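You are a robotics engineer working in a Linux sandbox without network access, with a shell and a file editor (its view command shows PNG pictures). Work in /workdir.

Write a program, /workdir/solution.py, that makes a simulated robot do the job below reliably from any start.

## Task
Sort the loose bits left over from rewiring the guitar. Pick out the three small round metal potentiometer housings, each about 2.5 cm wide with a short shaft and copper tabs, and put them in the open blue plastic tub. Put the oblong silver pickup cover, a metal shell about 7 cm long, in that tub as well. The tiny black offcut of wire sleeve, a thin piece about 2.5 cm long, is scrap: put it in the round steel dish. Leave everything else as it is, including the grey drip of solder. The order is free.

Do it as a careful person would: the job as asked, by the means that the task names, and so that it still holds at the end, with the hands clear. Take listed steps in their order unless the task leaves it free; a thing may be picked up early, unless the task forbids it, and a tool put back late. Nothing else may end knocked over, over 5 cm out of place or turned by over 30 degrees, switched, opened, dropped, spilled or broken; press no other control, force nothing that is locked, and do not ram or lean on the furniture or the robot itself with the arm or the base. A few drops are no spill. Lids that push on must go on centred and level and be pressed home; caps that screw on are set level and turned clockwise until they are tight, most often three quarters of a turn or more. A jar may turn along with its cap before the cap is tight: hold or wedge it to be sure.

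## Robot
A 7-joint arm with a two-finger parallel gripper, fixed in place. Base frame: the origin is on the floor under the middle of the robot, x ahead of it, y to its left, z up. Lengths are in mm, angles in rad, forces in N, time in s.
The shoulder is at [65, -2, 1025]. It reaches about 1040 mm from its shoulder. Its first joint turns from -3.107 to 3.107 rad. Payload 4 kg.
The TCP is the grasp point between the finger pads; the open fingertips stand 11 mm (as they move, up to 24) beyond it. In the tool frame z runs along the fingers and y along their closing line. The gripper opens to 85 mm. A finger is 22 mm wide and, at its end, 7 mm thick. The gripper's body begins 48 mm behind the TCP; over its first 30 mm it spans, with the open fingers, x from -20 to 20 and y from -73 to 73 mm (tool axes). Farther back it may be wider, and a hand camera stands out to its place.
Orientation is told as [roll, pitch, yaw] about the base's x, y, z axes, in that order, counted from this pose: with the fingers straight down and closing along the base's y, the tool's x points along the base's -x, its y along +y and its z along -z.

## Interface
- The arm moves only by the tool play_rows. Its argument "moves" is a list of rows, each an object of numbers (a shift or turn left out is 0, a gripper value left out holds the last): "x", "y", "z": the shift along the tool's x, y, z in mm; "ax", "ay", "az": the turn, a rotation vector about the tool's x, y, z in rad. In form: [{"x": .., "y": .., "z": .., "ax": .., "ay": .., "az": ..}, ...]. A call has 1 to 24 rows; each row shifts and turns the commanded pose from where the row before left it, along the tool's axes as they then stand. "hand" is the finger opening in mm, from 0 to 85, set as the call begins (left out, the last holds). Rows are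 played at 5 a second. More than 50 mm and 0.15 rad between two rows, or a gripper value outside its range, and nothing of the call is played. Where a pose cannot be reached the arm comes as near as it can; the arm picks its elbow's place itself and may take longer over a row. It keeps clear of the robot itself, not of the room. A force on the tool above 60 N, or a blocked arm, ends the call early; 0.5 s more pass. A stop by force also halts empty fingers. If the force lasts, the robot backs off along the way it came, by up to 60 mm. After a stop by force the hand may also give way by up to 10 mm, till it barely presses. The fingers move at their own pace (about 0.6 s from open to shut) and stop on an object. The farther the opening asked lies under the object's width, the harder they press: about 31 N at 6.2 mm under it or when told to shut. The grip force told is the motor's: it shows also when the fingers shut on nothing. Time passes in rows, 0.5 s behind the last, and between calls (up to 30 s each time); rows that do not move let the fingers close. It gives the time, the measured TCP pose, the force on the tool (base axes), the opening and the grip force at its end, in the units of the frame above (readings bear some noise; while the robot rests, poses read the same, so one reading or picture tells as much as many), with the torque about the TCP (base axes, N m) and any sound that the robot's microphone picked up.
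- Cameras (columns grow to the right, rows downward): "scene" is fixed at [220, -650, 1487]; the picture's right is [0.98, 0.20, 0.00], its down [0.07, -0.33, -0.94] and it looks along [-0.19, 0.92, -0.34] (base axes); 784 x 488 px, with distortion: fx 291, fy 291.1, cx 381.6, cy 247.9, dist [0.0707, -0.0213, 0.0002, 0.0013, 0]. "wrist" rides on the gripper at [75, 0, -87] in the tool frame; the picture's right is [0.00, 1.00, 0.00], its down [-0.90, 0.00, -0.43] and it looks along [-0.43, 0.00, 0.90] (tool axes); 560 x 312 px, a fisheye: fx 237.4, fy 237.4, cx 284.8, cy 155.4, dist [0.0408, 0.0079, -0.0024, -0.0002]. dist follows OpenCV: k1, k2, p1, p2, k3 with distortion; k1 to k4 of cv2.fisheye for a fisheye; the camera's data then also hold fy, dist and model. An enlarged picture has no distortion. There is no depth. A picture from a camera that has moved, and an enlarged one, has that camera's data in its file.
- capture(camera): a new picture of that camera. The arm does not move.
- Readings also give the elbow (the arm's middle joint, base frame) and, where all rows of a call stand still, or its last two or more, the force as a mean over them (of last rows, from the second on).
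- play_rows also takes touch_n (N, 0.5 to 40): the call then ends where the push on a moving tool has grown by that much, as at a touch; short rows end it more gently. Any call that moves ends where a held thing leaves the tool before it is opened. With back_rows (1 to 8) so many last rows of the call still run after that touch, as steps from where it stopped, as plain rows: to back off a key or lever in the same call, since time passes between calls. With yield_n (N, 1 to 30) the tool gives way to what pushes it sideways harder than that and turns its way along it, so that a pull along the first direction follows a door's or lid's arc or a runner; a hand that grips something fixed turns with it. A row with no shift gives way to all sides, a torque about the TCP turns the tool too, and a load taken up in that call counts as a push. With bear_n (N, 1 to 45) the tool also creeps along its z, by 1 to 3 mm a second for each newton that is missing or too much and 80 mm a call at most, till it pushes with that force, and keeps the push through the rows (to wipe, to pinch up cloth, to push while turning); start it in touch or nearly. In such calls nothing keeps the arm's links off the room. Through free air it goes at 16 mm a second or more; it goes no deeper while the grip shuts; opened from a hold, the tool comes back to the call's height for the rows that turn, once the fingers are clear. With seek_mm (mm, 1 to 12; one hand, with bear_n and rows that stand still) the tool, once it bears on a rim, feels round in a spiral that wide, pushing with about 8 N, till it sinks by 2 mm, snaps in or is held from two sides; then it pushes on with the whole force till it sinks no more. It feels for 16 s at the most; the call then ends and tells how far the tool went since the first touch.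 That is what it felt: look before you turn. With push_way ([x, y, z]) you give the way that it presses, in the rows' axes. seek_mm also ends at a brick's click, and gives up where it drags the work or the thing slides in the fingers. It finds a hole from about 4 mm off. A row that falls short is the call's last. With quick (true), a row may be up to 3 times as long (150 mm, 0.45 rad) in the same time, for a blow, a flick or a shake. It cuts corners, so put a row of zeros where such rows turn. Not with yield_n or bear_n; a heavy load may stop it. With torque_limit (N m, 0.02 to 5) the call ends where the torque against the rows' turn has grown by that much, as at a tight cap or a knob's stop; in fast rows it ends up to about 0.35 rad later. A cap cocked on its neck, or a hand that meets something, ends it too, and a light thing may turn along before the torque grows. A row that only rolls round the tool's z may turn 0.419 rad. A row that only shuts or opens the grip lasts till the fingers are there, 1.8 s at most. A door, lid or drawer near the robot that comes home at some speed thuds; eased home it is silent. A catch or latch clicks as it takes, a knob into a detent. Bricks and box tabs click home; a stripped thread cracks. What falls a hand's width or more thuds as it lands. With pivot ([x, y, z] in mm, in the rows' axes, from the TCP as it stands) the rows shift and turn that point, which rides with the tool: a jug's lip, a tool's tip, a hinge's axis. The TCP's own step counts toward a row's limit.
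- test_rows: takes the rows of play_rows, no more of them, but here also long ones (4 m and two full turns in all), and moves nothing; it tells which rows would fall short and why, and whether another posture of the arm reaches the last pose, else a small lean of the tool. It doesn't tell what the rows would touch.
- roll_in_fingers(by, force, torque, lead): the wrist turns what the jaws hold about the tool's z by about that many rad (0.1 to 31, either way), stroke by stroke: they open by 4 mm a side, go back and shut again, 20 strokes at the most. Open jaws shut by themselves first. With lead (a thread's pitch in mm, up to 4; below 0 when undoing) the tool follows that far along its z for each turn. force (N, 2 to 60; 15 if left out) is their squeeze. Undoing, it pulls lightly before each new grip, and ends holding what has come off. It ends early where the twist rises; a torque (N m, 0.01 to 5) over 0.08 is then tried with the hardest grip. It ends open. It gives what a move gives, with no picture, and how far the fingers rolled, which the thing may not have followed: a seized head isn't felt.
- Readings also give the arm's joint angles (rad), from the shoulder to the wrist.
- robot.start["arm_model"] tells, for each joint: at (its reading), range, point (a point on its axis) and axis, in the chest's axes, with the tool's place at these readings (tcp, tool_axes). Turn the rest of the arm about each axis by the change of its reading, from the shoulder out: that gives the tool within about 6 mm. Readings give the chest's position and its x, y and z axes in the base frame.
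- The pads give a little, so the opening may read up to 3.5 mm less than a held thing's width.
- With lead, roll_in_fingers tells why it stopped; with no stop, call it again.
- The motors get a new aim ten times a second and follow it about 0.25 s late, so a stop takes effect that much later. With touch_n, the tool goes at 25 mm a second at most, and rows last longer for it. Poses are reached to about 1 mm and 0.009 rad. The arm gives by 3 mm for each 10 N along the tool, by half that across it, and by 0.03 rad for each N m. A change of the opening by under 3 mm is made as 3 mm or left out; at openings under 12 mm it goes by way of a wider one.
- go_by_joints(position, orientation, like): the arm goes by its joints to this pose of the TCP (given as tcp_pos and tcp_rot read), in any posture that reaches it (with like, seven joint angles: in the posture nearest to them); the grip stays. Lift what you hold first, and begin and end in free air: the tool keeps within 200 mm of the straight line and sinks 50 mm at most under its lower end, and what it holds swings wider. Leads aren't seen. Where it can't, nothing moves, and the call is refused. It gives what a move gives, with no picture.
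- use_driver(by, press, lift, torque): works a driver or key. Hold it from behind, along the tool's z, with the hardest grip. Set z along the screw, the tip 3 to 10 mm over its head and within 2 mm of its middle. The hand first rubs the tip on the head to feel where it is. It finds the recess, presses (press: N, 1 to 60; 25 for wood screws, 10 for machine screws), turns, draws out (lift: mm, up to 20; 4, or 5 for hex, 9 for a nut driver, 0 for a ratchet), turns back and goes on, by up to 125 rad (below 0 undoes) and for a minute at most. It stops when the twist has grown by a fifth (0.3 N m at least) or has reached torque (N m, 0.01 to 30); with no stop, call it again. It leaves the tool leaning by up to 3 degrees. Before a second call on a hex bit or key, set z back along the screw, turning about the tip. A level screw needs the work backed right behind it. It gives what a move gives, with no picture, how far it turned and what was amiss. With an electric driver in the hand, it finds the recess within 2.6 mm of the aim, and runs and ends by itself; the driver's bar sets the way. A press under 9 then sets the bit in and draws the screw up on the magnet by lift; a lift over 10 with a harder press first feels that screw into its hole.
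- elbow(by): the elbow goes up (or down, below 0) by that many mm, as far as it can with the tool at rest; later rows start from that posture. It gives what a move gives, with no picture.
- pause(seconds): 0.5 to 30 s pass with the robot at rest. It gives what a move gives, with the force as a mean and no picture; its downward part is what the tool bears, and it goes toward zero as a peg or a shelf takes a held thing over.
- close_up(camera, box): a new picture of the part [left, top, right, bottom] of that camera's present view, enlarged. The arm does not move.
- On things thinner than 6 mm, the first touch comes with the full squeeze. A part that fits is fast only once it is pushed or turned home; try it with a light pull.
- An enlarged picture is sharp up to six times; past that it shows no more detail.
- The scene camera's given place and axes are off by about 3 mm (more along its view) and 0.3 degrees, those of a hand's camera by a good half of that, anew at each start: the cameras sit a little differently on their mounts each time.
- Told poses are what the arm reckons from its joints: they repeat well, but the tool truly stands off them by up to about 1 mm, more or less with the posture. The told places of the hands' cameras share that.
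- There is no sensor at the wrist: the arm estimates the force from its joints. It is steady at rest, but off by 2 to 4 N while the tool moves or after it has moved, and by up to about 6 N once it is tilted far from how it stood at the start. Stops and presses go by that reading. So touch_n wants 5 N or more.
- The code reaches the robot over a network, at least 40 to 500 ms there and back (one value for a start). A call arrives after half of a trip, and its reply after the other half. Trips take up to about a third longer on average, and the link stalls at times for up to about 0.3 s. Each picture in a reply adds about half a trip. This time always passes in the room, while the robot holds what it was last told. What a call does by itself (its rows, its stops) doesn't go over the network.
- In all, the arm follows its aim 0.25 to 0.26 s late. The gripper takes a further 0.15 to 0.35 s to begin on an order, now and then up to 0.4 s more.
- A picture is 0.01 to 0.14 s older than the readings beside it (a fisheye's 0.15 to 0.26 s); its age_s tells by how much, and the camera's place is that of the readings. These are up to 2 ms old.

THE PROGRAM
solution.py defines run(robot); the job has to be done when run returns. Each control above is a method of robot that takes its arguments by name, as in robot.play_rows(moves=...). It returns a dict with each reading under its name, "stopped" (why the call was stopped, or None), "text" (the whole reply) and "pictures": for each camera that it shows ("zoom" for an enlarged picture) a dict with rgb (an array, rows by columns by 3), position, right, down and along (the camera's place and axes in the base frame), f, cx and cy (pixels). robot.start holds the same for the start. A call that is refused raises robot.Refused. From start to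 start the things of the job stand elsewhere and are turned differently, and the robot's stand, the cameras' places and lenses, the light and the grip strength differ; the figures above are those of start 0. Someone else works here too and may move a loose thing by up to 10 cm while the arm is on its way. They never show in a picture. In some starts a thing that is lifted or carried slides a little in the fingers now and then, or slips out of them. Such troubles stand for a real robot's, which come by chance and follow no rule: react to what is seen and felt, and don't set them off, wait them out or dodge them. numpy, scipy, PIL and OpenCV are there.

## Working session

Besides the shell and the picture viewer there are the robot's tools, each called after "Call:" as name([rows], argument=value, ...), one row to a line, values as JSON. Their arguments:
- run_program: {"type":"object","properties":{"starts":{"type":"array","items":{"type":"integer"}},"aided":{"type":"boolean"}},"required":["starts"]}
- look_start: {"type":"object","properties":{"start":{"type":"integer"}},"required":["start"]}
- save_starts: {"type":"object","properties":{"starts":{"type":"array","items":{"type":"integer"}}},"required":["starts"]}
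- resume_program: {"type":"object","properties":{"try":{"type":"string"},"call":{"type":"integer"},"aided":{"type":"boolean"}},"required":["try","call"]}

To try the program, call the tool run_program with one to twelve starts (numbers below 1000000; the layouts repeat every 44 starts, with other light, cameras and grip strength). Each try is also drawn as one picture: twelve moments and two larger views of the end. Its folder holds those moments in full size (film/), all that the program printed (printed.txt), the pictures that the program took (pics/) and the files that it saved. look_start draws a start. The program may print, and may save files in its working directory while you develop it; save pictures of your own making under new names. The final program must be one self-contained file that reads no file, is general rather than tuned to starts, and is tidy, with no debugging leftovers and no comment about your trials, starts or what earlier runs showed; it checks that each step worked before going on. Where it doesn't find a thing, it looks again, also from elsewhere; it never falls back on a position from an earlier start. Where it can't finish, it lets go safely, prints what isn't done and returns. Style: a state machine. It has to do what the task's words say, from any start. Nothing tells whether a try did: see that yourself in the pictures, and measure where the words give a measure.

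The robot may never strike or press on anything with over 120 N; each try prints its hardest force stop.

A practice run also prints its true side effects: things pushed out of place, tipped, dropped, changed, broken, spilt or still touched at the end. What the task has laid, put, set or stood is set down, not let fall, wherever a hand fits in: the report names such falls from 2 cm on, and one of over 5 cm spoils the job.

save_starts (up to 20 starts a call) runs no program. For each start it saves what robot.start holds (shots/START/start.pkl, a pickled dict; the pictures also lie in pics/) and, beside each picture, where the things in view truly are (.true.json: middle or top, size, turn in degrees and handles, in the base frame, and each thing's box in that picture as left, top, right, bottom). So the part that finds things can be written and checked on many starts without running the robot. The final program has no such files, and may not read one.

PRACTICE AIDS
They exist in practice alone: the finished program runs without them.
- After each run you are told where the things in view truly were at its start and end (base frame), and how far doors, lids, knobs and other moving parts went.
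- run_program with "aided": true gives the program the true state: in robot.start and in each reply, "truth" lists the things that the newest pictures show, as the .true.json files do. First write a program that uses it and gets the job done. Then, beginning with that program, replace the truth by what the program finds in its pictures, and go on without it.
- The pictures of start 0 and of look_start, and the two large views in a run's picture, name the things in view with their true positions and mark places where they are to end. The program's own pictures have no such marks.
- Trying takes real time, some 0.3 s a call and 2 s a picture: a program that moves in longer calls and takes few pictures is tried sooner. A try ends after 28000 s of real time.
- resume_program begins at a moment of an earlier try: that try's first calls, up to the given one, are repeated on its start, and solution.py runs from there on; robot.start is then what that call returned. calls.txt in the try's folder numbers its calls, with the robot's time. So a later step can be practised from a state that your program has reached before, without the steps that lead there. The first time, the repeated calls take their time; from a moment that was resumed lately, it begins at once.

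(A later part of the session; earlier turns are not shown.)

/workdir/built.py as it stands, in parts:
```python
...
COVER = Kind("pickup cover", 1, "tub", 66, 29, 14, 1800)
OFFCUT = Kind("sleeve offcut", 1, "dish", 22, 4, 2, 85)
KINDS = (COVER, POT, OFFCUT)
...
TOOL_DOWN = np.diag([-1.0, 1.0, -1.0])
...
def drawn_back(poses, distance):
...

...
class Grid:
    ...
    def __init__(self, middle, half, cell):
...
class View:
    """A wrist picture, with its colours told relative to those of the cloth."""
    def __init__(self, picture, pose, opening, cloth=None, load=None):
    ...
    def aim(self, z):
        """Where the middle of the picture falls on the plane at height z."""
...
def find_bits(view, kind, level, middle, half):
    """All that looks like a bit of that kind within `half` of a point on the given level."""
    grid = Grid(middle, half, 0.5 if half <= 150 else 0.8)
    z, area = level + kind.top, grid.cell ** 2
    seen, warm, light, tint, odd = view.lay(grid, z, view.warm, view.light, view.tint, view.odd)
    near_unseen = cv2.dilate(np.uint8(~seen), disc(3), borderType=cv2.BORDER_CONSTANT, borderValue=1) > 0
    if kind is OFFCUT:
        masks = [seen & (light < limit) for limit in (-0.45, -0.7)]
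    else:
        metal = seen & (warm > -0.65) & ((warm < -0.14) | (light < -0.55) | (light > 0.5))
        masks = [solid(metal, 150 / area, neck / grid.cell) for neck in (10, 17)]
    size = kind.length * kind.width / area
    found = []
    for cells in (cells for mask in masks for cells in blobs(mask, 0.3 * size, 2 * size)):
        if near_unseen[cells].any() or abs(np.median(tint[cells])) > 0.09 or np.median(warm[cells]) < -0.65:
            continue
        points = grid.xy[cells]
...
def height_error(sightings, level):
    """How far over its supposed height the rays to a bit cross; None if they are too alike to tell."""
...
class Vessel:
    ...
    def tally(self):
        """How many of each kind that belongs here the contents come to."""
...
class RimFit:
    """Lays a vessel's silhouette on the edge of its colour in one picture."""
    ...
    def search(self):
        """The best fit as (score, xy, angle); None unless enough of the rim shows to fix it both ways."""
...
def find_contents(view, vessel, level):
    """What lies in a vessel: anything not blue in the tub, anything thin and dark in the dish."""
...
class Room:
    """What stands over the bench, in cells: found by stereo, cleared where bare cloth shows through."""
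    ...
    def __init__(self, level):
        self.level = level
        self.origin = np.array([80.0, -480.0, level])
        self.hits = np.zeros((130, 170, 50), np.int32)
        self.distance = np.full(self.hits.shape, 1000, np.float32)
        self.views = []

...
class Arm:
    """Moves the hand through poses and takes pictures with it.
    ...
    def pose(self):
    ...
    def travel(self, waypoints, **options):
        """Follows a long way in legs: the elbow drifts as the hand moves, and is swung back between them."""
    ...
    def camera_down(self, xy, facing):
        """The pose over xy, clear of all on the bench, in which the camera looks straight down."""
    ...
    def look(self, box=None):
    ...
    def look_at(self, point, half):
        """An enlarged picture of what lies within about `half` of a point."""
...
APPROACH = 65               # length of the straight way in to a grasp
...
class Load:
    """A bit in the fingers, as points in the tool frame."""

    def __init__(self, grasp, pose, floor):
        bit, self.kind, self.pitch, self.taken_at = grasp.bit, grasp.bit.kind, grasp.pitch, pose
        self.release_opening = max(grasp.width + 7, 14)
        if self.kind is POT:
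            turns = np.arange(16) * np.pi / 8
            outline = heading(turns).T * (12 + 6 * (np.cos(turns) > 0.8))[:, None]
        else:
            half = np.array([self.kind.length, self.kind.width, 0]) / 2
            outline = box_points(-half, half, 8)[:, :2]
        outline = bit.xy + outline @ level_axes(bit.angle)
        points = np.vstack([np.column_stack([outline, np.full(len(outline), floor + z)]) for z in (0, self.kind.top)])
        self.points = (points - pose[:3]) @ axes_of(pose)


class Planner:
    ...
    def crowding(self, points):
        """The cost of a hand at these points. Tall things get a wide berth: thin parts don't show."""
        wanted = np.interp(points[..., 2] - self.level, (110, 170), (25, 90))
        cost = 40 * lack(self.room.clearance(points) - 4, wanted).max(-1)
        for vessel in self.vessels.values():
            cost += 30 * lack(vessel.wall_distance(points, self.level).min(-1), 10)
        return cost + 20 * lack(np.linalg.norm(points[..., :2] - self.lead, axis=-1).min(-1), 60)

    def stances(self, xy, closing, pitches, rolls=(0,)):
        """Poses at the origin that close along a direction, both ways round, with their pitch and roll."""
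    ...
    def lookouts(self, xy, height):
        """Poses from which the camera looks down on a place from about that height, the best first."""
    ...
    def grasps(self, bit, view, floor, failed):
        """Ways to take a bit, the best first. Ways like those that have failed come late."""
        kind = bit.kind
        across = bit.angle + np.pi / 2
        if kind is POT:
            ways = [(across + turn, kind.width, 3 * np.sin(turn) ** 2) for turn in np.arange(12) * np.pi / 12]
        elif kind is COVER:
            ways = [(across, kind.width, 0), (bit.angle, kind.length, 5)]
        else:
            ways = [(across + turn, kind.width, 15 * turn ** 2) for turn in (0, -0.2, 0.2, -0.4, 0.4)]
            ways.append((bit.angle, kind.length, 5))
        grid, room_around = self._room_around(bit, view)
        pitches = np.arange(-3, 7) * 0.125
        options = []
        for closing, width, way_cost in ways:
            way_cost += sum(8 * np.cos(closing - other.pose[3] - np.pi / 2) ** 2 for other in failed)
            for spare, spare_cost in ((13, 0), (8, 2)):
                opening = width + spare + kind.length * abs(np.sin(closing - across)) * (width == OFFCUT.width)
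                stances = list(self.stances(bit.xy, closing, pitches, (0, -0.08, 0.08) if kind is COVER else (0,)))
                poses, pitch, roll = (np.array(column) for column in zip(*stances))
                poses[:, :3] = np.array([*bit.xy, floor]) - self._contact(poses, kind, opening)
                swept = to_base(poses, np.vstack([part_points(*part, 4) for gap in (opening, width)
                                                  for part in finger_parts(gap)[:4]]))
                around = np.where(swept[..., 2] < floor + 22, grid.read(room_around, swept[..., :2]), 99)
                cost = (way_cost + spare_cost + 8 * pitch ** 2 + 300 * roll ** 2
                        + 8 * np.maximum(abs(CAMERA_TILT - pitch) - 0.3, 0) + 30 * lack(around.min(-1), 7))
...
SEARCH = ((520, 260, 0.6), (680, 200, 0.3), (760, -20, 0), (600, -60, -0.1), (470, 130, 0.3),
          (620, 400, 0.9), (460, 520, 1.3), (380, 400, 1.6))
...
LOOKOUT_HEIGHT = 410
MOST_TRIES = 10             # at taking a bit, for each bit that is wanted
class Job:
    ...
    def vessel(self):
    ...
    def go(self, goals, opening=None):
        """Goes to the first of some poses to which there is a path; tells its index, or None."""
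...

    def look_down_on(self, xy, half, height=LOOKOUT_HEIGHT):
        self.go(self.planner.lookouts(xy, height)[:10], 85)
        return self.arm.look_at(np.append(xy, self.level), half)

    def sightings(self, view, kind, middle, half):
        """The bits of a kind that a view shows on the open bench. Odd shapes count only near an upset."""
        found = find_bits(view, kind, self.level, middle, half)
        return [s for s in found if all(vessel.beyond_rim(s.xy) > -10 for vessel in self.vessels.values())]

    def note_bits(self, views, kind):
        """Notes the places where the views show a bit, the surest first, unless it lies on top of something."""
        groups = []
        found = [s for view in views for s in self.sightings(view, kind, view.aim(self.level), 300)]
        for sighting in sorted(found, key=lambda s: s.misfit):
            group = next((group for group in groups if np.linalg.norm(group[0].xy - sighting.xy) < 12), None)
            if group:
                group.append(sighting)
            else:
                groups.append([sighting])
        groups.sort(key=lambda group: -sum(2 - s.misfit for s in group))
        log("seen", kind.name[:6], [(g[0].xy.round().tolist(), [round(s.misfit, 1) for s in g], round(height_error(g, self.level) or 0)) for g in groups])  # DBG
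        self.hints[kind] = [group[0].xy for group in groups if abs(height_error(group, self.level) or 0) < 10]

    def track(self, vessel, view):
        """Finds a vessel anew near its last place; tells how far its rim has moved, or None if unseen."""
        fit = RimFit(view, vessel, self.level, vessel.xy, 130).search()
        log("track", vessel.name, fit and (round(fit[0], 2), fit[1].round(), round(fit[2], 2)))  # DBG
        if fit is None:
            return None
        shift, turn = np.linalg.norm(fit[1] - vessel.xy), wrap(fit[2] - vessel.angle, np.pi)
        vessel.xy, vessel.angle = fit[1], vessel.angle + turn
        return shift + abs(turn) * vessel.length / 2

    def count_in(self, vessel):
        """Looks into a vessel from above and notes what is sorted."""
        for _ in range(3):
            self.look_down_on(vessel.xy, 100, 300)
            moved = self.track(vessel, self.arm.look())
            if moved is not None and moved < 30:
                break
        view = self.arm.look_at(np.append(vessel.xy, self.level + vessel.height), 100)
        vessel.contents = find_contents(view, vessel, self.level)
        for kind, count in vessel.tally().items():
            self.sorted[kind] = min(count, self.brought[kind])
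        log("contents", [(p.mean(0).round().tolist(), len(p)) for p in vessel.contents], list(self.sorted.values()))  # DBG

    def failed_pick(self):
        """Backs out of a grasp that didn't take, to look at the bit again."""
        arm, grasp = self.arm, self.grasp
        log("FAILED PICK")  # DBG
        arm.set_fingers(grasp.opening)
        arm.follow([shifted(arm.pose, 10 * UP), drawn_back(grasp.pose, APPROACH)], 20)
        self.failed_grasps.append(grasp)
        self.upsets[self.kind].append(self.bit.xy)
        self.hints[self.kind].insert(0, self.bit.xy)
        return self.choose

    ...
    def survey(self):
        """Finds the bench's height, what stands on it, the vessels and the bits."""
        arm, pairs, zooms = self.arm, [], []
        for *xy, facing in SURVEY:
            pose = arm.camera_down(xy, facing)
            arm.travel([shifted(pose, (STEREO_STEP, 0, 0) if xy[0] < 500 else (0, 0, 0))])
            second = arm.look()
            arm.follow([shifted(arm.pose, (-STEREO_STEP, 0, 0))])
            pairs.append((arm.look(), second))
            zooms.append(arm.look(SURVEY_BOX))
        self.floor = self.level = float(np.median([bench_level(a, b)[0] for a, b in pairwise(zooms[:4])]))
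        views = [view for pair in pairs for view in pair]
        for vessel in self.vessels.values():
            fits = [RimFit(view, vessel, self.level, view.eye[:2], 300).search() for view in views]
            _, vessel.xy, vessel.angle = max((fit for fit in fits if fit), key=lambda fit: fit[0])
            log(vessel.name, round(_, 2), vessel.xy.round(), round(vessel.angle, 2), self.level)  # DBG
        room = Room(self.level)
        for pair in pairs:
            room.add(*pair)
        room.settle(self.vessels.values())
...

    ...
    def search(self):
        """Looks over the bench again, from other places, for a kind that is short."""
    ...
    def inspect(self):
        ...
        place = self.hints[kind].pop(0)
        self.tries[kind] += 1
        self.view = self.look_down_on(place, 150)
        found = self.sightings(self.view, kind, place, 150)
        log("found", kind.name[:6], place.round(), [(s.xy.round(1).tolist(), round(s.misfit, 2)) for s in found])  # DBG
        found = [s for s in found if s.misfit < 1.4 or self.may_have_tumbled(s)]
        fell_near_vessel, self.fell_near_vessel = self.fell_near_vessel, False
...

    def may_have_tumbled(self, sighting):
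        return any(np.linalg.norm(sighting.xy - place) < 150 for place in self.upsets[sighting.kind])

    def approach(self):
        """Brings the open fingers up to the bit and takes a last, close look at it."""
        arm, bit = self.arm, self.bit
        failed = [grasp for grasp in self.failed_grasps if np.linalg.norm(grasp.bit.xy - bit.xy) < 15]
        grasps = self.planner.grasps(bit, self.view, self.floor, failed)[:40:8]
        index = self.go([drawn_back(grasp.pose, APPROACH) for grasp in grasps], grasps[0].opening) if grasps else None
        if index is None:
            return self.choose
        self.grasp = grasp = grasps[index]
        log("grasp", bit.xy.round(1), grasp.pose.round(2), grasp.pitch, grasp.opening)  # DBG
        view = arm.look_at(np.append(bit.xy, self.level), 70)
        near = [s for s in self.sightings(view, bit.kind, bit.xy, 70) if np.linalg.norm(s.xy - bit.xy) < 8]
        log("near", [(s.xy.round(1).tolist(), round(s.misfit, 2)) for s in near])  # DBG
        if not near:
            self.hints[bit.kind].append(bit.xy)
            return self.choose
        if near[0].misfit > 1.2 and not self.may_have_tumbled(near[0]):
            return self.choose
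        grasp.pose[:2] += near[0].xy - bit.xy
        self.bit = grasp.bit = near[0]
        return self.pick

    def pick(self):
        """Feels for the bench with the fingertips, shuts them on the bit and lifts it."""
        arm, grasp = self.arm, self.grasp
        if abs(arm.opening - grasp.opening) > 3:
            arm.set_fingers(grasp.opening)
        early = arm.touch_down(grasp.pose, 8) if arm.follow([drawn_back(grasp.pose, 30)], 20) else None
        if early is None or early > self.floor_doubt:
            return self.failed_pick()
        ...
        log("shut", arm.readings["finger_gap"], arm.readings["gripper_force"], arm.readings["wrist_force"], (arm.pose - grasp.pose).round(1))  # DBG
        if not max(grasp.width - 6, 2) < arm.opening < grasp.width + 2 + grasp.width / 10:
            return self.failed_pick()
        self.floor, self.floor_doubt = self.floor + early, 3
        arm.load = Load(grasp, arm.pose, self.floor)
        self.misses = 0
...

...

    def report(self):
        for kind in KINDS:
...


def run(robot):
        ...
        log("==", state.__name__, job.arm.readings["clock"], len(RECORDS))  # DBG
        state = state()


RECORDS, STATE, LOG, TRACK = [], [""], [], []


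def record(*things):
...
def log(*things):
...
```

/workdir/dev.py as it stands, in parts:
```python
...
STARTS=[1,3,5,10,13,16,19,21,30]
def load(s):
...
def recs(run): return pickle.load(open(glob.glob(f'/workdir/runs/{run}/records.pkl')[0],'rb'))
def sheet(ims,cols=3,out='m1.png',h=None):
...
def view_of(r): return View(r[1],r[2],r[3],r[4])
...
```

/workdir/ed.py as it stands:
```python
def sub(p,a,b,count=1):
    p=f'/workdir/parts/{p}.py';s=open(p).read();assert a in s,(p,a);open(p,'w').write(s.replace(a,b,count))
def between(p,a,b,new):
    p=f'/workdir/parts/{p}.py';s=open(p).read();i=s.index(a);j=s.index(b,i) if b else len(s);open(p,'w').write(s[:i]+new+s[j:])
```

```bash
cd /workdir
grep '^elbow' runs/010_start44/log.txt | tr '\n' ';' | cut -c1-900; echo; grep -h 'STOP\|FAILED\|SLIP\|NO PATH\|^contents' runs/010_start4[457]/log.txt | cut -c1-250;  echo; grep -v '^elbow\|^path\|== choose' runs/010_start45/log.txt | cut -c1-250 | awk 'NR<10; /found sleeve/{p=1} p'; echo;  grep -v '^elbow' runs/010_start47/log.txt | cut -c1-200 | sed -n 9,40p
```

```text
elbow -115 4;elbow 30 9;elbow 30 10;elbow 37 7;elbow -74 5;elbow -27 0;elbow 40 -5;elbow 50 5;elbow -71 -14;elbow 44 1;elbow -65 -4;elbow -26 -2;elbow 28 10;elbow 27 2;elbow -37 3;elbow -34 5;elbow 26 2;elbow 41 7;elbow -41 -2;elbow -36 -3;elbow -46 3;elbow 28 -1;elbow 33 25;elbow 25 12;elbow 42 14;elbow 45 0;elbow -32 -6;elbow -32 4;

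FAILED PICK
contents [([-29.0, -1.0], 1817)] [1, 0, 0]
contents [([-28.0, -0.0], 1880), ([43.0, -8.0], 478)] [1, 1, 0]
contents [([-27.0, -0.0], 1833), ([29.0, 24.0], 508), ([43.0, -8.0], 472)] [1, 2, 0]
contents [([-20.0, -2.0], 2378), ([28.0, 25.0], 512), ([43.0, -8.0], 488)] [1, 3, 0]
contents [([4.0, -1.0], 88)] [1, 3, 1]
contents [([-22.0, -2.0], 2408), ([27.0, 25.0], 510), ([42.0, -8.0], 482)] [1, 3, 1]
contents [([5.0, -1.0], 90)] [1, 3, 1]
contents [([-26.0, 0.0], 1852)] [1, 0, 0]
contents [([-26.0, 0.0], 1885), ([43.0, 8.0], 465)] [1, 1, 0]
contents [([-26.0, 0.0], 1823), ([35.0, -24.0], 506), ([42.0, 8.0], 473)] [1, 2, 0]
contents [([-19.0, 0.0], 2454), ([35.0, -23.0], 507), ([42.0, 8.0], 483)] [1, 3, 0]
contents [([-20.0, 1.0], 2461), ([34.0, -23.0], 513), ([42.0, 8.0], 480)] [1, 3, 0]
contents [] [1, 3, 0]
STOP stopped in row 5: the held thing left the tool; the commande [665.4  291.3  842.    -1.75   0.09   0.49] [130.92 -79.72 -14.5   -0.15   0.03   0.04] [0.2, -0.5, 0.4] [-0.232, 1.278, -1.293, 1.206, 0.925, 0.993, 0.579]
SLIP [665.4 291.3 842.   -1.8   0.1   0.5]
contents [([-31.0, -1.0], 1854)] [1, 0, 0]
contents [([-31.0, 0.0], 1850), ([45.0, 4.0], 461)] [1, 1, 0]
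contents [([-31.0, -1.0], 1861), ([11.0, -12.0], 504), ([46.0, 3.0], 465)] [1, 2, 0]
contents [([-31.0, 0.0], 1869), ([11.0, -12.0], 506), ([33.0, 12.0], 992)] [1, 3, 0]
contents [([2.0, 11.0], 81)] [1, 3, 1]
contents [([-31.0, -0.0], 1856), ([25.0, 4.0], 1507)] [1, 3, 1]
contents [([2.0, 12.0], 81)] [1, 3, 1]

== prepare 0.0 0
== survey 11.1 0
tub 0.6 [329. 521.] 1.57 758.3
dish 0.35 [350. 252.] 0.0 758.3
seen pickup [([596.0, 219.0], [0.0, 0.2, 0.3, 0.3], 3)]
seen potent [([655.0, 259.0], [0.0, 0.1, 0.3, 0.3], 1), ([663.0, 134.0], [0.1, 0.1, 0.2, 0.4], 0), ([520.0, 219.0], [0.0, 0.1], 2), ([534.0, 509.0], [2.0], 0)]
seen sleeve [([645.0, 37.0], [0.4, 0.4, 0.4, 0.6], -1), ([662.0, 267.0], [1.3, 1.5], 4), ([655.0, 132.0], [1.5], 0), ([563.0, 513.0], [1.5], 0), ([457.0, 362.0], [1.6], 0), ([606.0, 140.0], [1.7], 0), ([666.0, 143.0], [1.7], 0), ([567.0, 603.0], [1.8
== inspect 41.9 18
found pickup [596. 219.] [([596.2, 216.0], 0.24)]
found sleeve [645.  37.] [([643.8, 34.9], 0.25)]
== approach 284.2 47
grasp cost 8.0
grasp [643.8  34.9] [644.43  35.03 785.54  -2.99   0.25   0.04] 0.25 25.567203530790316
near []
== inspect 293.8 48
found sleeve [662. 267.] []
== inspect 298.3 49
found sleeve [655. 132.] [([645.0, 37.2], 0.31)]
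== approach 300.6 50
grasp cost 6.8
grasp [645.   37.2] [645.63  37.3  785.54  -2.97   0.25   0.04] 0.25 25.567203530790316
near []
== inspect 304.6 51
found sleeve [563. 513.] [([461.3, 427.0], 1.45)]
== inspect 311.6 52
found sleeve [457. 362.] [([459.8, 426.0], 1.48)]
== inspect 315.2 53
found sleeve [606. 140.] [([644.0, 37.1], 0.21)]
== approach 319.9 54
grasp cost 5.3
grasp [644.   37.1] [644.64  37.22 785.54  -2.96   0.25   0.05] 0.25 25.567203530790316
near [([645.0, 36.4], 1.98)]
== inspect 326.4 55
found sleeve [666. 143.] [([645.3, 36.9], 0.24)]
== approach 330.4 56
grasp cost 8.4
grasp [645.3  36.9] [645.97  37.   785.54  -2.97   0.25   0.04] 0.25 25.567203530790316
near []
== inspect 334.4 57
found sleeve [567. 603.] []
== inspect 341.8 58
found sleeve [602. 494.] [([657.5, 614.9], 1.48)]
== inspect 344.0 59
found sleeve [645.  37.] [([644.1, 36.1], 0.35)]
== approach 351.0 60
grasp cost 5.3
grasp [644.1  36.1] [644.72  36.26 785.54  -2.97   0.25   0.04] 0.25 25.567203530790316
near []
== review 357.6 61
track tub (0.6, array([329., 522.]), 1.57)
contents [([-20.0, 1.0], 2461), ([34.0, -23.0], 513), ([42.0, 8.0], 480)] [1, 3, 0]
track dish (0.6, array([348., 252.]), 0.0)
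contents [] [1, 3, 0]
== park 372.0 67
== report 383.2 67

== inspect 40.2 18
path cost 2.5 [[760.9, 235.3, 1060.9, -2.4, 0.3, 0.3]]
found pickup [782. 256.] [([781.4, 256.1], 0.14)]
== approach 58.7 19
grasp cost 2.1
path cost 1.3 [[774.6, 219.5, 843.2, -1.8, 0.1, 0.5]]
grasp [781.4 256.1] [780.29 250.17 786.18  -1.75   0.09   0.49] 0.5 42.0
near [([780.1, 256.4], 0.0)]
== pick 64.2 20
touch [ 0.19  0.1  -1.38  0.    0.   -0.  ] [-0.8, -0.3, 1.8] stopped in row 12: the force on the tool changed b
shut 29.2 26.4 [-1.1, -0.9, 0.2] [ 0.3  0.5  0.7 -0.   0.   0. ]
== carry 75.1 20
set-down cost 0.3
path cost 14.5 [[553.0, 348.2, 856.5, -1.8, 0.1, 0.5], [330.8, 622.0, 856.5, -0.0, -0.2, 0.0]]
STOP stopped in row 5: the held thing left the tool; the commande [665.4  291.3  842.    -1.75   0.09   0.49] [130.92 -79.72 -14.5   -0.15   0.03   0.04] [0.2, -0.5, 0.4] [-0.232, 1.278, -1.293, 1.206
== carry 78.9 20
== recover 78.9 20
SLIP [665.4 291.3 842.   -1.8   0.1   0.5]
== inspect 78.9 20
path cost 1.3 [[665.1, 261.9, 1060.9, -1.6, -0.0, 0.4]]
found pickup [665. 291.] [([706.8, 279.0], 1.51)]
== approach 81.6 21
grasp cost 1.2
path cost 1.3 [[708.7, 250.4, 845.2, -1.5, -0.0, 0.4]]
grasp [706.8 279. ] [707.16 274.19 784.74  -1.51  -0.02   0.37] 0.375 42.0
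near [([704.8, 278.9], 1.36)]
== pick 84.7 22
touch [-0.08 -0.24  0.06 -0.    0.    0.  ] [-1.0, -1.6, 1.7] stopped in row 10: the force on the tool changed b
shut 29.2 26.8 [0.2, 0.0, 0.5] [ 0.  -0.2  2.3  0.  -0.   0. ]
== carry 95.5 22
set-down cost -0.4
path cost 13.2 [[518.2, 441.5, 852.6, -0.0, -0.2, 0.0], [330.8, 622.0, 852.6, -0.0, -0.2, 0.0]]
```

```bash
cd /workdir && grep -B12 -A8 'FAILED' runs/010_start44/log.txt | grep -v '^elbow\|^path' | cut -c1-200; python3 -c "
from dev import *
ims=[]
r=recs('010_start47');ims+=[r[i][1]['rgb'][...,::-1] for i in (20,21)]
r=recs('010_start45');v=view_of(r[47]);ims+=[r[47][1]['rgb'][...,::-1],cv2.applyColorMap(np.uint8(np.clip((v.light+1.2)*150,0,255)),cv2.COLORMAP_JET)]
print(np.round(v.light[r[47][1]['rgb'].shape[0]//2-2,260:300],1))
r=recs('010_start44');n=[i for i,x in enumerate(r) if x[0]=='approach'];print(n);ims+=[r[i][1]['rgb'][...,::-1] for i in n[-4:]]
sheet(ims,4,h=400)"
```

```text
== inspect 49.2 18
found pickup [791. 206.] [([790.4, 205.4], 0.15)]
== approach 68.8 19
grasp cost 3.6
grasp [790.4 205.4] [786.27 200.   782.26  -2.22   0.38   0.5 ] 0.625 42.0
near [([790.1, 206.2], 0.02)]
== pick 75.0 20
touch [ 0.04 -0.15  1.94 -0.    0.    0.  ] [-2.2, -0.7, 0.7] stopped in row 9: the force on the tool changed by
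shut 0.0 27.9 [-0.7, 0.4, -0.7] [ 0.2 -0.   3.8  0.  -0.  -0. ]
FAILED PICK
== choose 89.7 20
== inspect 89.7 20
found pickup [790. 206.] [([735.4, 166.7], 0.08)]
== approach 93.7 21
grasp cost 0.6
grasp [735.4 166.7] [733.41 164.03 782.07  -2.21   0.15   0.2 ] 0.25 42.0
[ 0.1  0.1  0.1  0.1  0.1  0.1  0.  -0.  -0.  -0.1 -0.1 -0.1 -0.1 -0.1
 -0.1 -0.2 -0.2 -0.3 -0.5 -0.7 -0.7 -0.5 -0.3 -0.3 -0.3 -0.5 -0.5 -0.5
 -0.5 -0.5 -0.4 -0.4 -0.3 -0.3 -0.3 -0.4 -0.3 -0.2 -0.2 -0.1]
[19, 21, 28, 35, 42, 49]
```

View /workdir/m1.png

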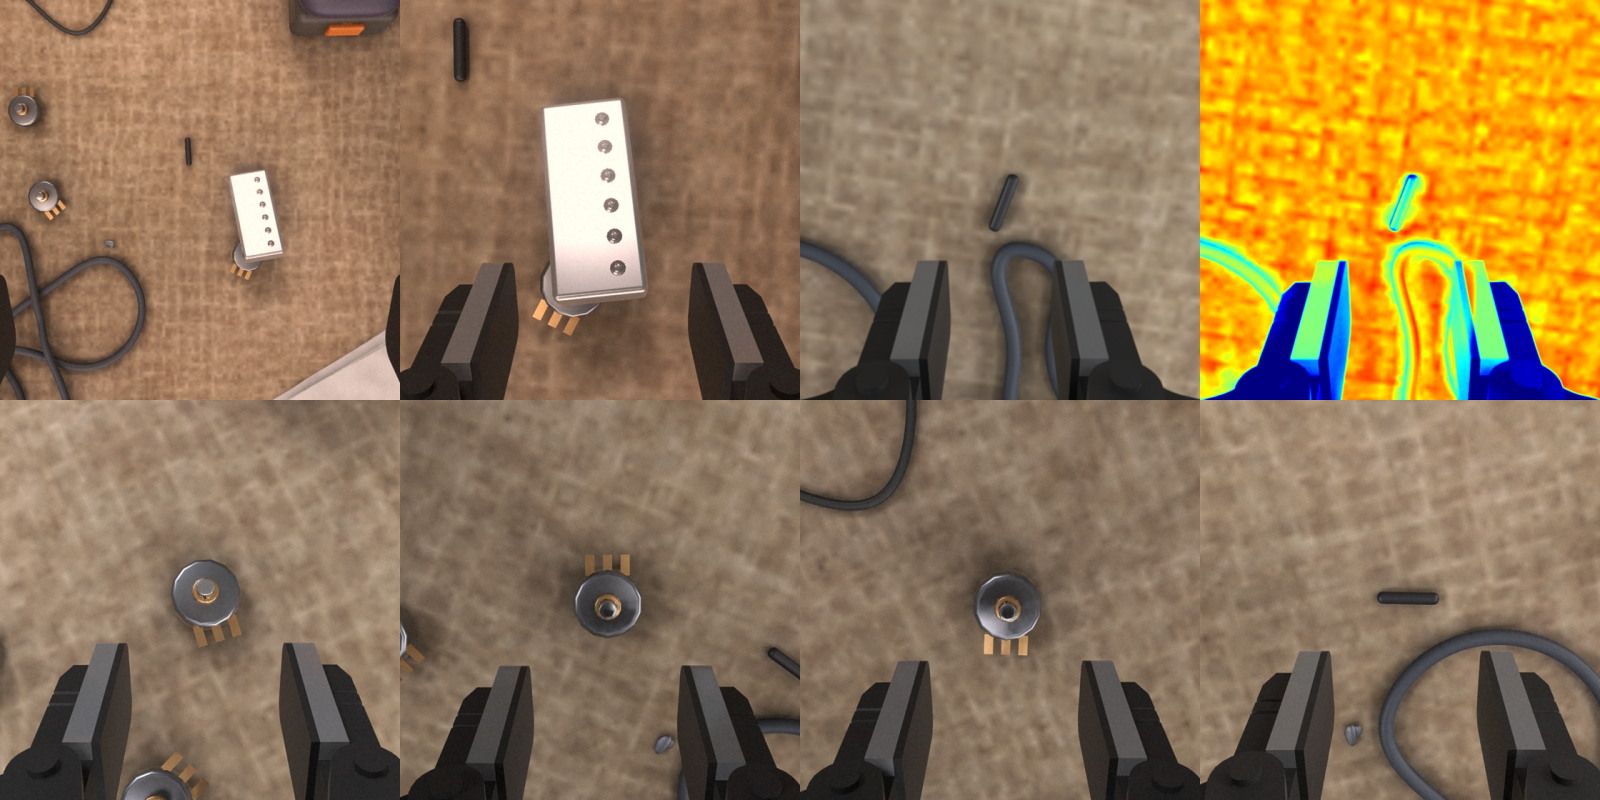

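```bash
cd /workdir && python3 - <<'E'
from ed import *
sub('30_find',"""        masks = [seen & (light < limit) for limit in (-0.45, -0.7)]
""","""        black = -light - 1.5 * np.minimum(warm, 0)      # dark, or grey where it shines
        masks = [seen & (black > limit) & (light < 0) for limit in (0.5, 0.75, 1.0)]
""")
sub('50_plan',"""            ways = [(across + turn, kind.width, 3 * np.sin(turn) ** 2) for turn in np.arange(12) * np.pi / 12]
        elif kind is COVER:
            ways = [(across, kind.width, 0), (bit.angle, kind.length, 5)]
        else:
            ways = [(across + turn, kind.width, 15 * turn ** 2) for turn in (0, -0.2, 0.2, -0.4, 0.4)]
            ways.append((bit.angle, kind.length, 5))
""","""            ways = [(turn, kind.width, 13 * (abs(np.sin(turn)) > 0.6), 4 * np.sin(turn) ** 2)
                    for turn in np.arange(12) * np.pi / 12]
        elif kind is COVER:
            ways = [(0, kind.width, 0, 0), (np.pi / 2, kind.length, 0, 5)]
        else:
            ways = [(turn, kind.width, kind.length * abs(turn), 15 * turn ** 2) for turn in (0, -0.2, 0.2, -0.4, 0.4)]
            ways.append((np.pi / 2, kind.length, 0, 5))
""")
sub('50_plan',"""        across = bit.angle + np.pi / 2
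""","""        # Each way: its turn from square across, the width held, the further opening needed, its cost.
""")
sub('50_plan',"""        for closing, width, way_cost in ways:
""","""        for turn, width, further, way_cost in ways:
            closing = bit.angle + np.pi / 2 + turn
""")
sub('50_plan',"opening = width + spare + kind.length * abs(np.sin(closing - across)) * (width == OFFCUT.width)","opening = width + further + spare")
sub('50_plan',"np.arange(-3, 7) * 0.125","np.arange(-3, 8) * 0.125")
sub('50_plan',"def __init__(self, grasp, pose, floor):","def __init__(self, grasp, pose, opening, floor):")
sub('50_plan',"max(grasp.width + 7, 14)","max(opening + 7, 14)")
sub('60_job',"Load(grasp, arm.pose, self.floor)","Load(grasp, arm.pose, arm.opening, self.floor)")
sub('60_job',"if not max(grasp.width - 6, 2) < arm.opening < grasp.width + 2 + grasp.width / 10:","if not max(self.kind.top - 3, 2) < arm.opening < 1.33 * grasp.width:")
sub('60_job',"if early is None or early > self.floor_doubt:","if early is None or early > self.floor_doubt + 1.5 * len(self.failures_at(self.bit)):")
sub('60_job',"""        self.hints[kind] = [group[0].xy for group in groups if abs(height_error(group, self.level) or 0) < 10]
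""","""        self.hints[kind] = [group[0].xy for group in groups
                            if self.plausible(group[0]) and abs(height_error(group, self.level) or 0) < 10]

    def plausible(self, sighting):
        \"\"\"Odd shapes count only near a place where a bit has fallen or been jostled.\"\"\"
        return sighting.misfit < 1.2 or any(np.linalg.norm(sighting.xy - place) < 150
                                            for place in self.upsets[sighting.kind])

    def failures_at(self, bit):
        return [grasp for grasp in self.failed_grasps if np.linalg.norm(grasp.bit.xy - bit.xy) < 15]
""")
sub('60_job'," on the open bench. Odd shapes count only near an upset."," on the open bench.")
sub('60_job',"        self.tries[kind] += 1\n        self.view","        self.view")
sub('60_job',"if s.misfit < 1.4 or self.may_have_tumbled(s)]","if self.plausible(s)]")
between('60_job','    def may_have_tumbled','    def pick(','''    def approach(self):
        """Brings the open fingers up to the bit and takes a last, close look at it."""
        arm, bit = self.arm, self.bit
        self.tries[bit.kind] += 1
        failed = self.failures_at(bit)
        grasps = self.planner.grasps(bit, self.view, self.floor, failed)[:40:8]
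        index = self.go([drawn_back(grasp.pose, APPROACH) for grasp in grasps], grasps[0].opening) if grasps else None
        if index is None:
            return self.choose
        self.grasp = grasp = grasps[index]
        log("grasp", bit.xy.round(1), grasp.pose.round(2), grasp.pitch, grasp.opening)  # DBG
        view = arm.look_at(np.append(bit.xy, self.level), 70)
        near = [s for s in self.sightings(view, bit.kind, bit.xy, 70)
                if np.linalg.norm(s.xy - bit.xy) < 8 and self.plausible(s)]
        log("near", [(s.xy.round(1).tolist(), round(s.misfit, 2)) for s in near])  # DBG
        if near:
            grasp.pose[:2] += near[0].xy - bit.xy
            self.bit = grasp.bit = near[0]
        elif not failed:
            log("FAILED LOOK")  # DBG
            self.failed_grasps.append(grasp)
            self.hints[bit.kind].insert(0, bit.xy)
            return self.choose
        elif bit.misfit > 0.8:
            log("FAILED LOOK twice")  # DBG
            return self.choose
        return self.pick

''')
between('60_job','    def count_in','    def failed_pick','''    def count_in(self, vessel):
        """Looks into a vessel from above and notes what is sorted."""
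        vessel.contents = []
        for height in (300, LOOKOUT_HEIGHT, 300):
            self.go(self.planner.lookouts(vessel.xy, height)[:10], 85)
            moved = self.track(vessel, self.arm.look())
            if moved is not None and moved < 30:
                view = self.arm.look_at(np.append(vessel.xy, self.level + vessel.height), 100)
                vessel.contents = find_contents(view, vessel, self.level)
                break
        for kind, count in vessel.tally().items():
            self.sorted[kind] = min(count, self.brought[kind])
        log("contents", [(p.mean(0).round().tolist(), len(p)) for p in vessel.contents], list(self.sorted.values()))  # DBG

''')
between('60_job','    def look_down_on','    def sightings','')
sub('60_job',"        self.view = self.look_down_on(place, 150)\n","""        self.go(self.planner.lookouts(place, LOOKOUT_HEIGHT)[:10], 85)
        self.view = self.arm.look_at(np.append(place, self.level), 150)
""")
between('60_job',"        views = [view for pair in pairs for view in pair]","        room = Room(self.level)","""        for vessel in self.vessels.values():
            if not self.locate(vessel, [view for pair in pairs for view in pair]):
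                print(f"The {vessel.name} was not found.")
                return self.report
""")
sub('60_job',"    def track(self, vessel, view):",'''    def locate(self, vessel, views):
        """Finds a vessel in the given views, or else in new ones from other places."""
        for stop in (*SEARCH, None):
            fits = [RimFit(view, vessel, self.level, view.eye[:2], 300).search() for view in views]
            fits = [fit for fit in fits if fit and fit[0] > 0.3]
            if fits:
                _, vessel.xy, vessel.angle = max(fits, key=lambda fit: fit[0])
                log(vessel.name, round(_, 2), vessel.xy.round(), round(vessel.angle, 2), self.level)  # DBG
                return True
            if stop:
                self.arm.travel([self.arm.camera_down(stop[:2], stop[2])])
                views = [self.arm.look()]
        return False

    def track(self, vessel, view):''')
sub('60_job',"        state = state()\n","""        try:
            state = state()
        except robot.Refused as refusal:
            print(f"The robot refused a call: {refusal}")
            state = job.after_refusal(state)
""")
sub('60_job',"    def report(self):",'''    def after_refusal(self, state):
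        """The state that ends the job safely from here."""
        self.tries = {kind: MOST_TRIES * kind.count for kind in KINDS}
        self.reviewed = True
        if self.planner is None or state in (self.put_back, self.park):
            return self.report
        return self.put_back if self.arm.load else self.park

    def report(self):''')
E
cat > t10.py <<'E'
from dev import *
import sys
np.set_printoptions(suppress=True,linewidth=200,precision=2)
for run,xy in (('010_start45',(645,36)),('010_start44',(688,126)),('010_start47',(655,331))):
    print(run)
    for i,x in enumerate(recs(run)):
        if 'model' in x[1] or x[0] not in ('survey','inspect','approach'): continue
        v=view_of(x);f=find_bits(v,OFFCUT,760,v.aim(760),300 if x[0]=='survey' else 150)
        t=[round(s.misfit,2) for s in f if np.linalg.norm(s.xy-xy)<8];o=[round(s.misfit,2) for s in f if np.linalg.norm(s.xy-xy)>=8]
        if t or o: print(f"{i}{x[0][0]}:{np.array(t)}{np.array(o[:2]) if o else ''}",end=' ')
    print()
for s in STARTS:
    o,t,tops=load(s)
    out=[]
    for p in o[1::2]:
        c,sn=np.cos(.445),np.sin(.445);r,d,a=p['right'],p['down'],p['along'];R=np.array([-c*d-sn*a,r,c*a-sn*d]).T
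        arm=Arm.__new__(Arm);arm.yaw=-3;arm.readings={'tcp_pos':p['position']-R@[75,0,-87],'tcp_rot':Rotation.from_matrix(R@TOOL_DOWN).as_euler('xyz')}
        v=View(p,arm.pose,85);out+=[(tuple((s.xy/10).round().astype(int).tolist()),round(float(s.misfit),1)) for s in find_bits(v,OFFCUT,760,v.aim(760),300) if s.misfit<1.3]
    print(s,sorted(out))
E
python3 t10.py
```

```text
010_start45
2s:[0.56][1.52] 5s:[0.75][1.36 1.4 ] 8s:[0.71][1.62] 11s:[][1.32 1.67] 14s:[0.52][1.28] 17s:[][1.82 1.93] 26a:[][1.77] 32i:[0.34] 46i:[0.31] 47a:[0.28] 49i:[0.31] 50a:[0.31] 51i:[][1.81] 53i:[0.32] 54a:[0.35] 55i:[0.3] 56a:[0.26] 59i:[0.28] 60a:[0.37] 
010_start44
2s:[0.43][1.47 1.49] 5s:[0.47][1.93] 8s:[0.47][1.98] 11s:[][1.35 1.67] 14s:[0.47] 18i:[0.15] 20i:[0.23] 21a:[0.27] 27i:[0.23][1.84] 28a:[][1.38] 34i:[0.22] 48i:[0.25] 49a:[0.19] 
010_start47
2s:[0.29][1.68 1.76] 5s:[][1.45] 8s:[0.45][1.84] 11s:[0.47] 14s:[0.44][1.83] 17s:[1.05][1.7] 18i:[0.21] 20i:[0.25][1.58] 21a:[0.23] 27i:[0.22][1.73] 34i:[0.19] 41i:[0.19] 48i:[0.22] 49a:[0.23] 
1 [((64, 3), 0.7), ((64, 3), 0.8), ((64, 3), 1.0), ((65, 3), 0.7)]
3 [((63, 12), 0.9), ((65, 33), 0.7), ((66, 33), 0.3), ((66, 33), 0.5), ((66, 33), 0.5)]
5 [((87, 19), 0.3), ((87, 19), 0.3), ((87, 19), 0.4), ((87, 19), 0.4)]
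10 [((81, 21), 0.5), ((81, 21), 0.5), ((81, 21), 0.6), ((81, 21), 0.6)]
13 [((72, 20), 0.5), ((73, 20), 0.4), ((73, 20), 0.4), ((73, 20), 0.5), ((73, 20), 0.5)]
16 [((82, 23), 0.3), ((82, 23), 0.3), ((82, 23), 0.4), ((82, 23), 0.5)]
19 [((87, 13), 0.2), ((87, 13), 0.3), ((87, 13), 0.3)]
21 [((79, 22), 0.5), ((79, 22), 0.5), ((79, 22), 0.6), ((79, 22), 0.7), ((79, 22), 0.8)]
30 [((78, 25), 0.2), ((78, 25), 0.4), ((78, 25), 0.4), ((78, 25), 0.4), ((78, 25), 0.4)]
```

```bash
cd /workdir && python3 -c "import dev" && cp built.py solution.py && wc -l parts/*.py && cat parts/10_head.py parts/20_view.py
```

```text
  146 parts/10_head.py
  101 parts/20_view.py
  288 parts/30_find.py
  150 parts/40_arm.py
  223 parts/50_plan.py
  362 parts/60_job.py
   24 parts/90_debug.py
 1294 total
"""Sorts the loose bits on the bench: three pots and the pickup cover go in the
blue tub, the sleeve offcut goes in the steel dish.

Lengths are in mm, angles in rad. All seeing is done with the wrist camera:
whatever does not have the colour of the bench's cloth is a thing.
"""
from dataclasses import dataclass, field
from itertools import pairwise, product

import cv2
import numpy as np
from scipy import ndimage
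from scipy.spatial import cKDTree
from scipy.spatial.transform import Rotation


@dataclass(frozen=True)
class Kind:
    name: str
    count: int
    home: str
    length: float
    width: float
    top: float      # height of the face that shows from above
    area: float     # as seen from above


POT = Kind("potentiometer housing", 3, "tub", 23.5, 23.5, 10, 450)
COVER = Kind("pickup cover", 1, "tub", 66, 29, 14, 1800)
OFFCUT = Kind("sleeve offcut", 1, "dish", 22, 4, 2, 85)
KINDS = (COVER, POT, OFFCUT)

UP = np.array([0.0, 0.0, 1.0])
TOOL_DOWN = np.diag([-1.0, 1.0, -1.0])
CAMERA_TILT = 0.445


def heading(angle):
    return np.array([np.cos(angle), np.sin(angle)])


def level_axes(angle):
    return np.array([heading(angle), heading(angle + np.pi / 2)])


def bearing(vector):
    return float(np.arctan2(vector[1], vector[0]))


def wrap(angle, period=2 * np.pi):
    return (angle + period / 2) % period - period / 2


def disc(diameter):
    size = int(round(diameter)) | 1
    return cv2.getStructuringElement(cv2.MORPH_ELLIPSE, (size, size))


# ---------------------------------------------------------------- the hand
#
# A pose is six numbers: the TCP's place, the hand's yaw (not wrapped, so that it tells how
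# the wrist is wound) and its lean, the level vector by which the fingers point off plumb.

def pose_of(place, yaw, lean=(0, 0)):
    return np.array([*place, yaw, *lean], float)


def axes_of(poses):
    poses = np.asarray(poses)
    zero = np.zeros(poses.shape[:-1])
    lean = Rotation.from_rotvec(np.stack([poses[..., 5], -poses[..., 4], zero], -1))
    yaw = Rotation.from_rotvec(np.stack([zero, zero, poses[..., 3]], -1))
    return (lean * yaw).as_matrix() @ TOOL_DOWN


def to_base(poses, points):
    """Points of the tool frame in the base frame, for one pose or for each of many."""
    return np.asarray(poses)[..., None, :3] + points @ np.swapaxes(axes_of(poses), -1, -2)


def drawn_back(poses, distance):
    moved = np.array(poses, float)
    moved[..., :3] -= distance * axes_of(poses)[..., 2]
    return moved


def shifted(pose, shift):
    return pose + np.array([*shift, 0, 0, 0])


def interpolate(waypoints, step, turn=0.14):
    """Poses along straight legs, no farther apart than `step` and `turn`."""
    poses = [waypoints[0]]
    for a, b in pairwise(waypoints):
        change = b - a
        parts = max(np.linalg.norm(change[:3]) / step, (abs(change[3]) + np.linalg.norm(change[4:])) / turn)
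        poses += list(np.linspace(a, b, int(np.ceil(parts)) + 1)[1:])
    return np.array(poses)


def tip_reach(opening):
    """How far the fingertips stand beyond the TCP; they swing on an arc."""
    sine = 0.644 - (85 - opening) / 114.3
    return 11 + 57.15 * (np.sqrt(1 - sine ** 2) - 0.765)


def finger_parts(opening):
    """The parts of both fingers, each as (half width in x, four corners in y and z)."""
    h, e = opening / 2, tip_reach(opening)
    joint = -66 - 0.3 * opening
    one = [(11, [(h, e), (h + 7, e), (h + 7, e - 40), (h, e - 40)]),
           (10, [(h + 7, e - 5), (h + 15, e - 6), (h + 15, e - 40), (h + 7, e - 40)]),
           (14, [(h + 15, e - 39), (h + 33, e - 46), (h + 33, e - 58), (h + 15, e - 58)]),
           (18, [(h + 33, e - 48), (70, joint), (52, joint - 8), (h + 18, e - 56)]),
           (19, [(h, e - 42), (h + 15, e - 42), (22, -80), (5, -80)])]
    return [(half, np.array(corners, float) * [side, 1]) for half, corners in one for side in (-1, 1)]


def part_points(half, corners, spacing):
    """Points that fill a part given as by finger_parts."""
    def steps(length):
        return np.linspace(0, 1, int(np.ceil(length / spacing)) + 1)
    a, b, c, d = corners
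    x, s, t = (g.reshape(-1, 1) for g in np.meshgrid(
        steps(2 * half), steps(np.linalg.norm(b - a)), steps(np.linalg.norm(d - a))))
    return np.hstack([(2 * x - 1) * half, (a + (b - a) * s) * (1 - t) + (d + (c - d) * s) * t])


PALM = (20, np.array([(-20, -48), (20, -48), (43, -85), (-43, -85)], float))


def box_points(low, high, spacing):
    axes = [np.linspace(a, b, int(np.ceil((b - a) / spacing)) + 1) for a, b in zip(low, high)]
    return np.stack(np.meshgrid(*axes), -1).reshape(-1, 3)


def hand_points(opening, spacing=14):
    """The shape of fingers, palm, cameras and wrist as points in the tool frame."""
    points = [part_points(*part, spacing) for part in finger_parts(opening) + [PALM]]
    for low, high in (((50, -14, -125), (97, 14, -86)), ((36, -51, -165), (78, 51, -143)),
                      ((-55, -18, -124), (-31, 18, -85))):
        points.append(box_points(low, high, 2 * spacing))
    ring = [(*(42 * heading(a)), z) for a in np.arange(8) * np.pi / 4 for z in range(-350, -90, 25)]
    return np.vstack(points + [ring])


# ---------------------------------------------------------------- pictures

class Grid:
    """A square patch of a level plane; rows run along y, columns along x."""

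    def __init__(self, middle, half, cell):
        self.cell = cell
        self.origin = np.asarray(middle, float) - half
        self.size = int(2 * half / cell) + 1
        steps = np.arange(self.size) * cell
        self.xy = np.stack(np.meshgrid(steps, steps), -1) + self.origin

    def place(self, pixel):
        return self.origin + np.asarray(pixel, float) * self.cell

    def read(self, layer, xy):
        index = np.clip(np.rint((xy - self.origin) / self.cell).astype(int), 0, self.size - 1)
        return layer[index[..., 1], index[..., 0]]


def project(camera, points):
    """The pixels of points in the base frame; far off the picture for those behind the lens."""
    axes = np.array([camera["right"], camera["down"], camera["along"]], float)
    local = (np.asarray(points, float) - camera["position"]) @ axes.T
    side, depth = local[..., :2], local[..., 2:]
    if camera.get("model") == "fisheye":
        radius = np.maximum(np.linalg.norm(side, axis=-1, keepdims=True), 1e-9)
        angle = np.arctan2(radius, depth)
        scale = angle * np.polyval([*camera["dist"][::-1], 1], angle ** 2) / radius
    else:
        scale = 1 / np.maximum(depth, 1e-3)
    pixels = side * scale * camera["f"] + [camera["cx"], camera["cy"]]
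    return np.where(depth > 5, pixels, -1e5).astype(np.float32)


class View:
    """A wrist picture, with its colours told relative to those of the cloth."""

    def __init__(self, picture, pose, opening, cloth=None, load=None):
        self.picture = picture
        self.eye = np.asarray(picture["position"], float)
        rgb = cv2.GaussianBlur(picture["rgb"].astype(np.float32), (0, 0), 0.8)
        red, green, blue = np.log(rgb + 6).transpose(2, 0, 1)
        warm, tint, light = red - blue, green - (red + blue) / 2, np.log(rgb.mean(2) + 6)
        self.valid = self._free_of_hand(pose, opening, load)
        self.cloth = cloth if cloth is not None else self._commonest(warm[self.valid & (light > 4)])
        plain = self.valid & (abs(warm - self.cloth) < 0.08) & (light > 3.7)
        if plain.mean() < 0.02:
            plain = self.valid
        else:
            self.cloth = float(np.median(warm[plain]))
        self.warm = warm - self.cloth
        self.tint = tint - np.median(tint[plain])
        self.light = light - self._local_mean(light, plain)
        # 0 on the cloth, over 1 on a thing
        self.odd = np.maximum.reduce([-self.warm / 0.14, self.warm / 0.4, abs(self.tint) / 0.09,
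                                      -self.light / 0.55, self.light / 0.5]).astype(np.float32)

    @staticmethod
    def _commonest(values):
        counts, edges = np.histogram(values, np.arange(-0.3, 1.0, 0.01))
        return float(edges[np.argmax(ndimage.gaussian_filter1d(counts.astype(float), 2))] + 0.005)

    @staticmethod
    def _local_mean(layer, where):
        def smooth(image):
            return cv2.blur(cv2.blur(image.astype(np.float32), (41, 41)), (41, 41))
        return (smooth(layer * where) + 0.01 * np.median(layer[where])) / (smooth(where) + 0.01)

    def _free_of_hand(self, pose, opening, load):
        rows, columns = self.picture["rgb"].shape[:2]
        hidden = np.zeros((rows, columns), np.uint8)
        parts = [part_points(*part, 10) for part in finger_parts(opening) + [PALM]]
        for points in parts + ([load.points] if load else []):
            pixels = self.project(to_base(pose, points))
            pixels = np.clip(pixels[pixels[:, 0] > -1e4], -4000, 4000).astype(np.int32)
            if len(pixels) > 2:
                cv2.fillConvexPoly(hidden, cv2.convexHull(pixels), 1)
        hidden = cv2.dilate(hidden, disc(self.picture["f"] * 0.04))
        if self.picture.get("model") == "fisheye":
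            v, u = np.ogrid[:rows, :columns]
            hidden[np.hypot(u - self.picture["cx"], v - self.picture["cy"]) > 1.1 * self.picture["f"]] = 1
        return hidden == 0

    def project(self, points):
        return project(self.picture, points)

    def lay(self, grid, z, *layers):
        """Layers of the picture as they lie on the plane at height z; first, where it is seen."""
        pixels = self.project(np.dstack([grid.xy, np.full(grid.xy.shape[:2], z)]))
        laid = [cv2.remap(np.float32(layer), pixels, None, cv2.INTER_LINEAR) for layer in (self.valid, *layers)]
        return [laid[0] > 0.99] + laid[1:]

    def aim(self, z):
        """Where the middle of the picture falls on the plane at height z."""
        rows, columns = self.picture["rgb"].shape[:2]
        offset = (np.array([columns, rows]) / 2 - [self.picture["cx"], self.picture["cy"]]) / self.picture["f"]
        ray = np.array([*offset, 1]) @ np.array([self.picture[axis] for axis in ("right", "down", "along")])
        return (self.eye + ray * (z - self.eye[2]) / ray[2])[:2]
```

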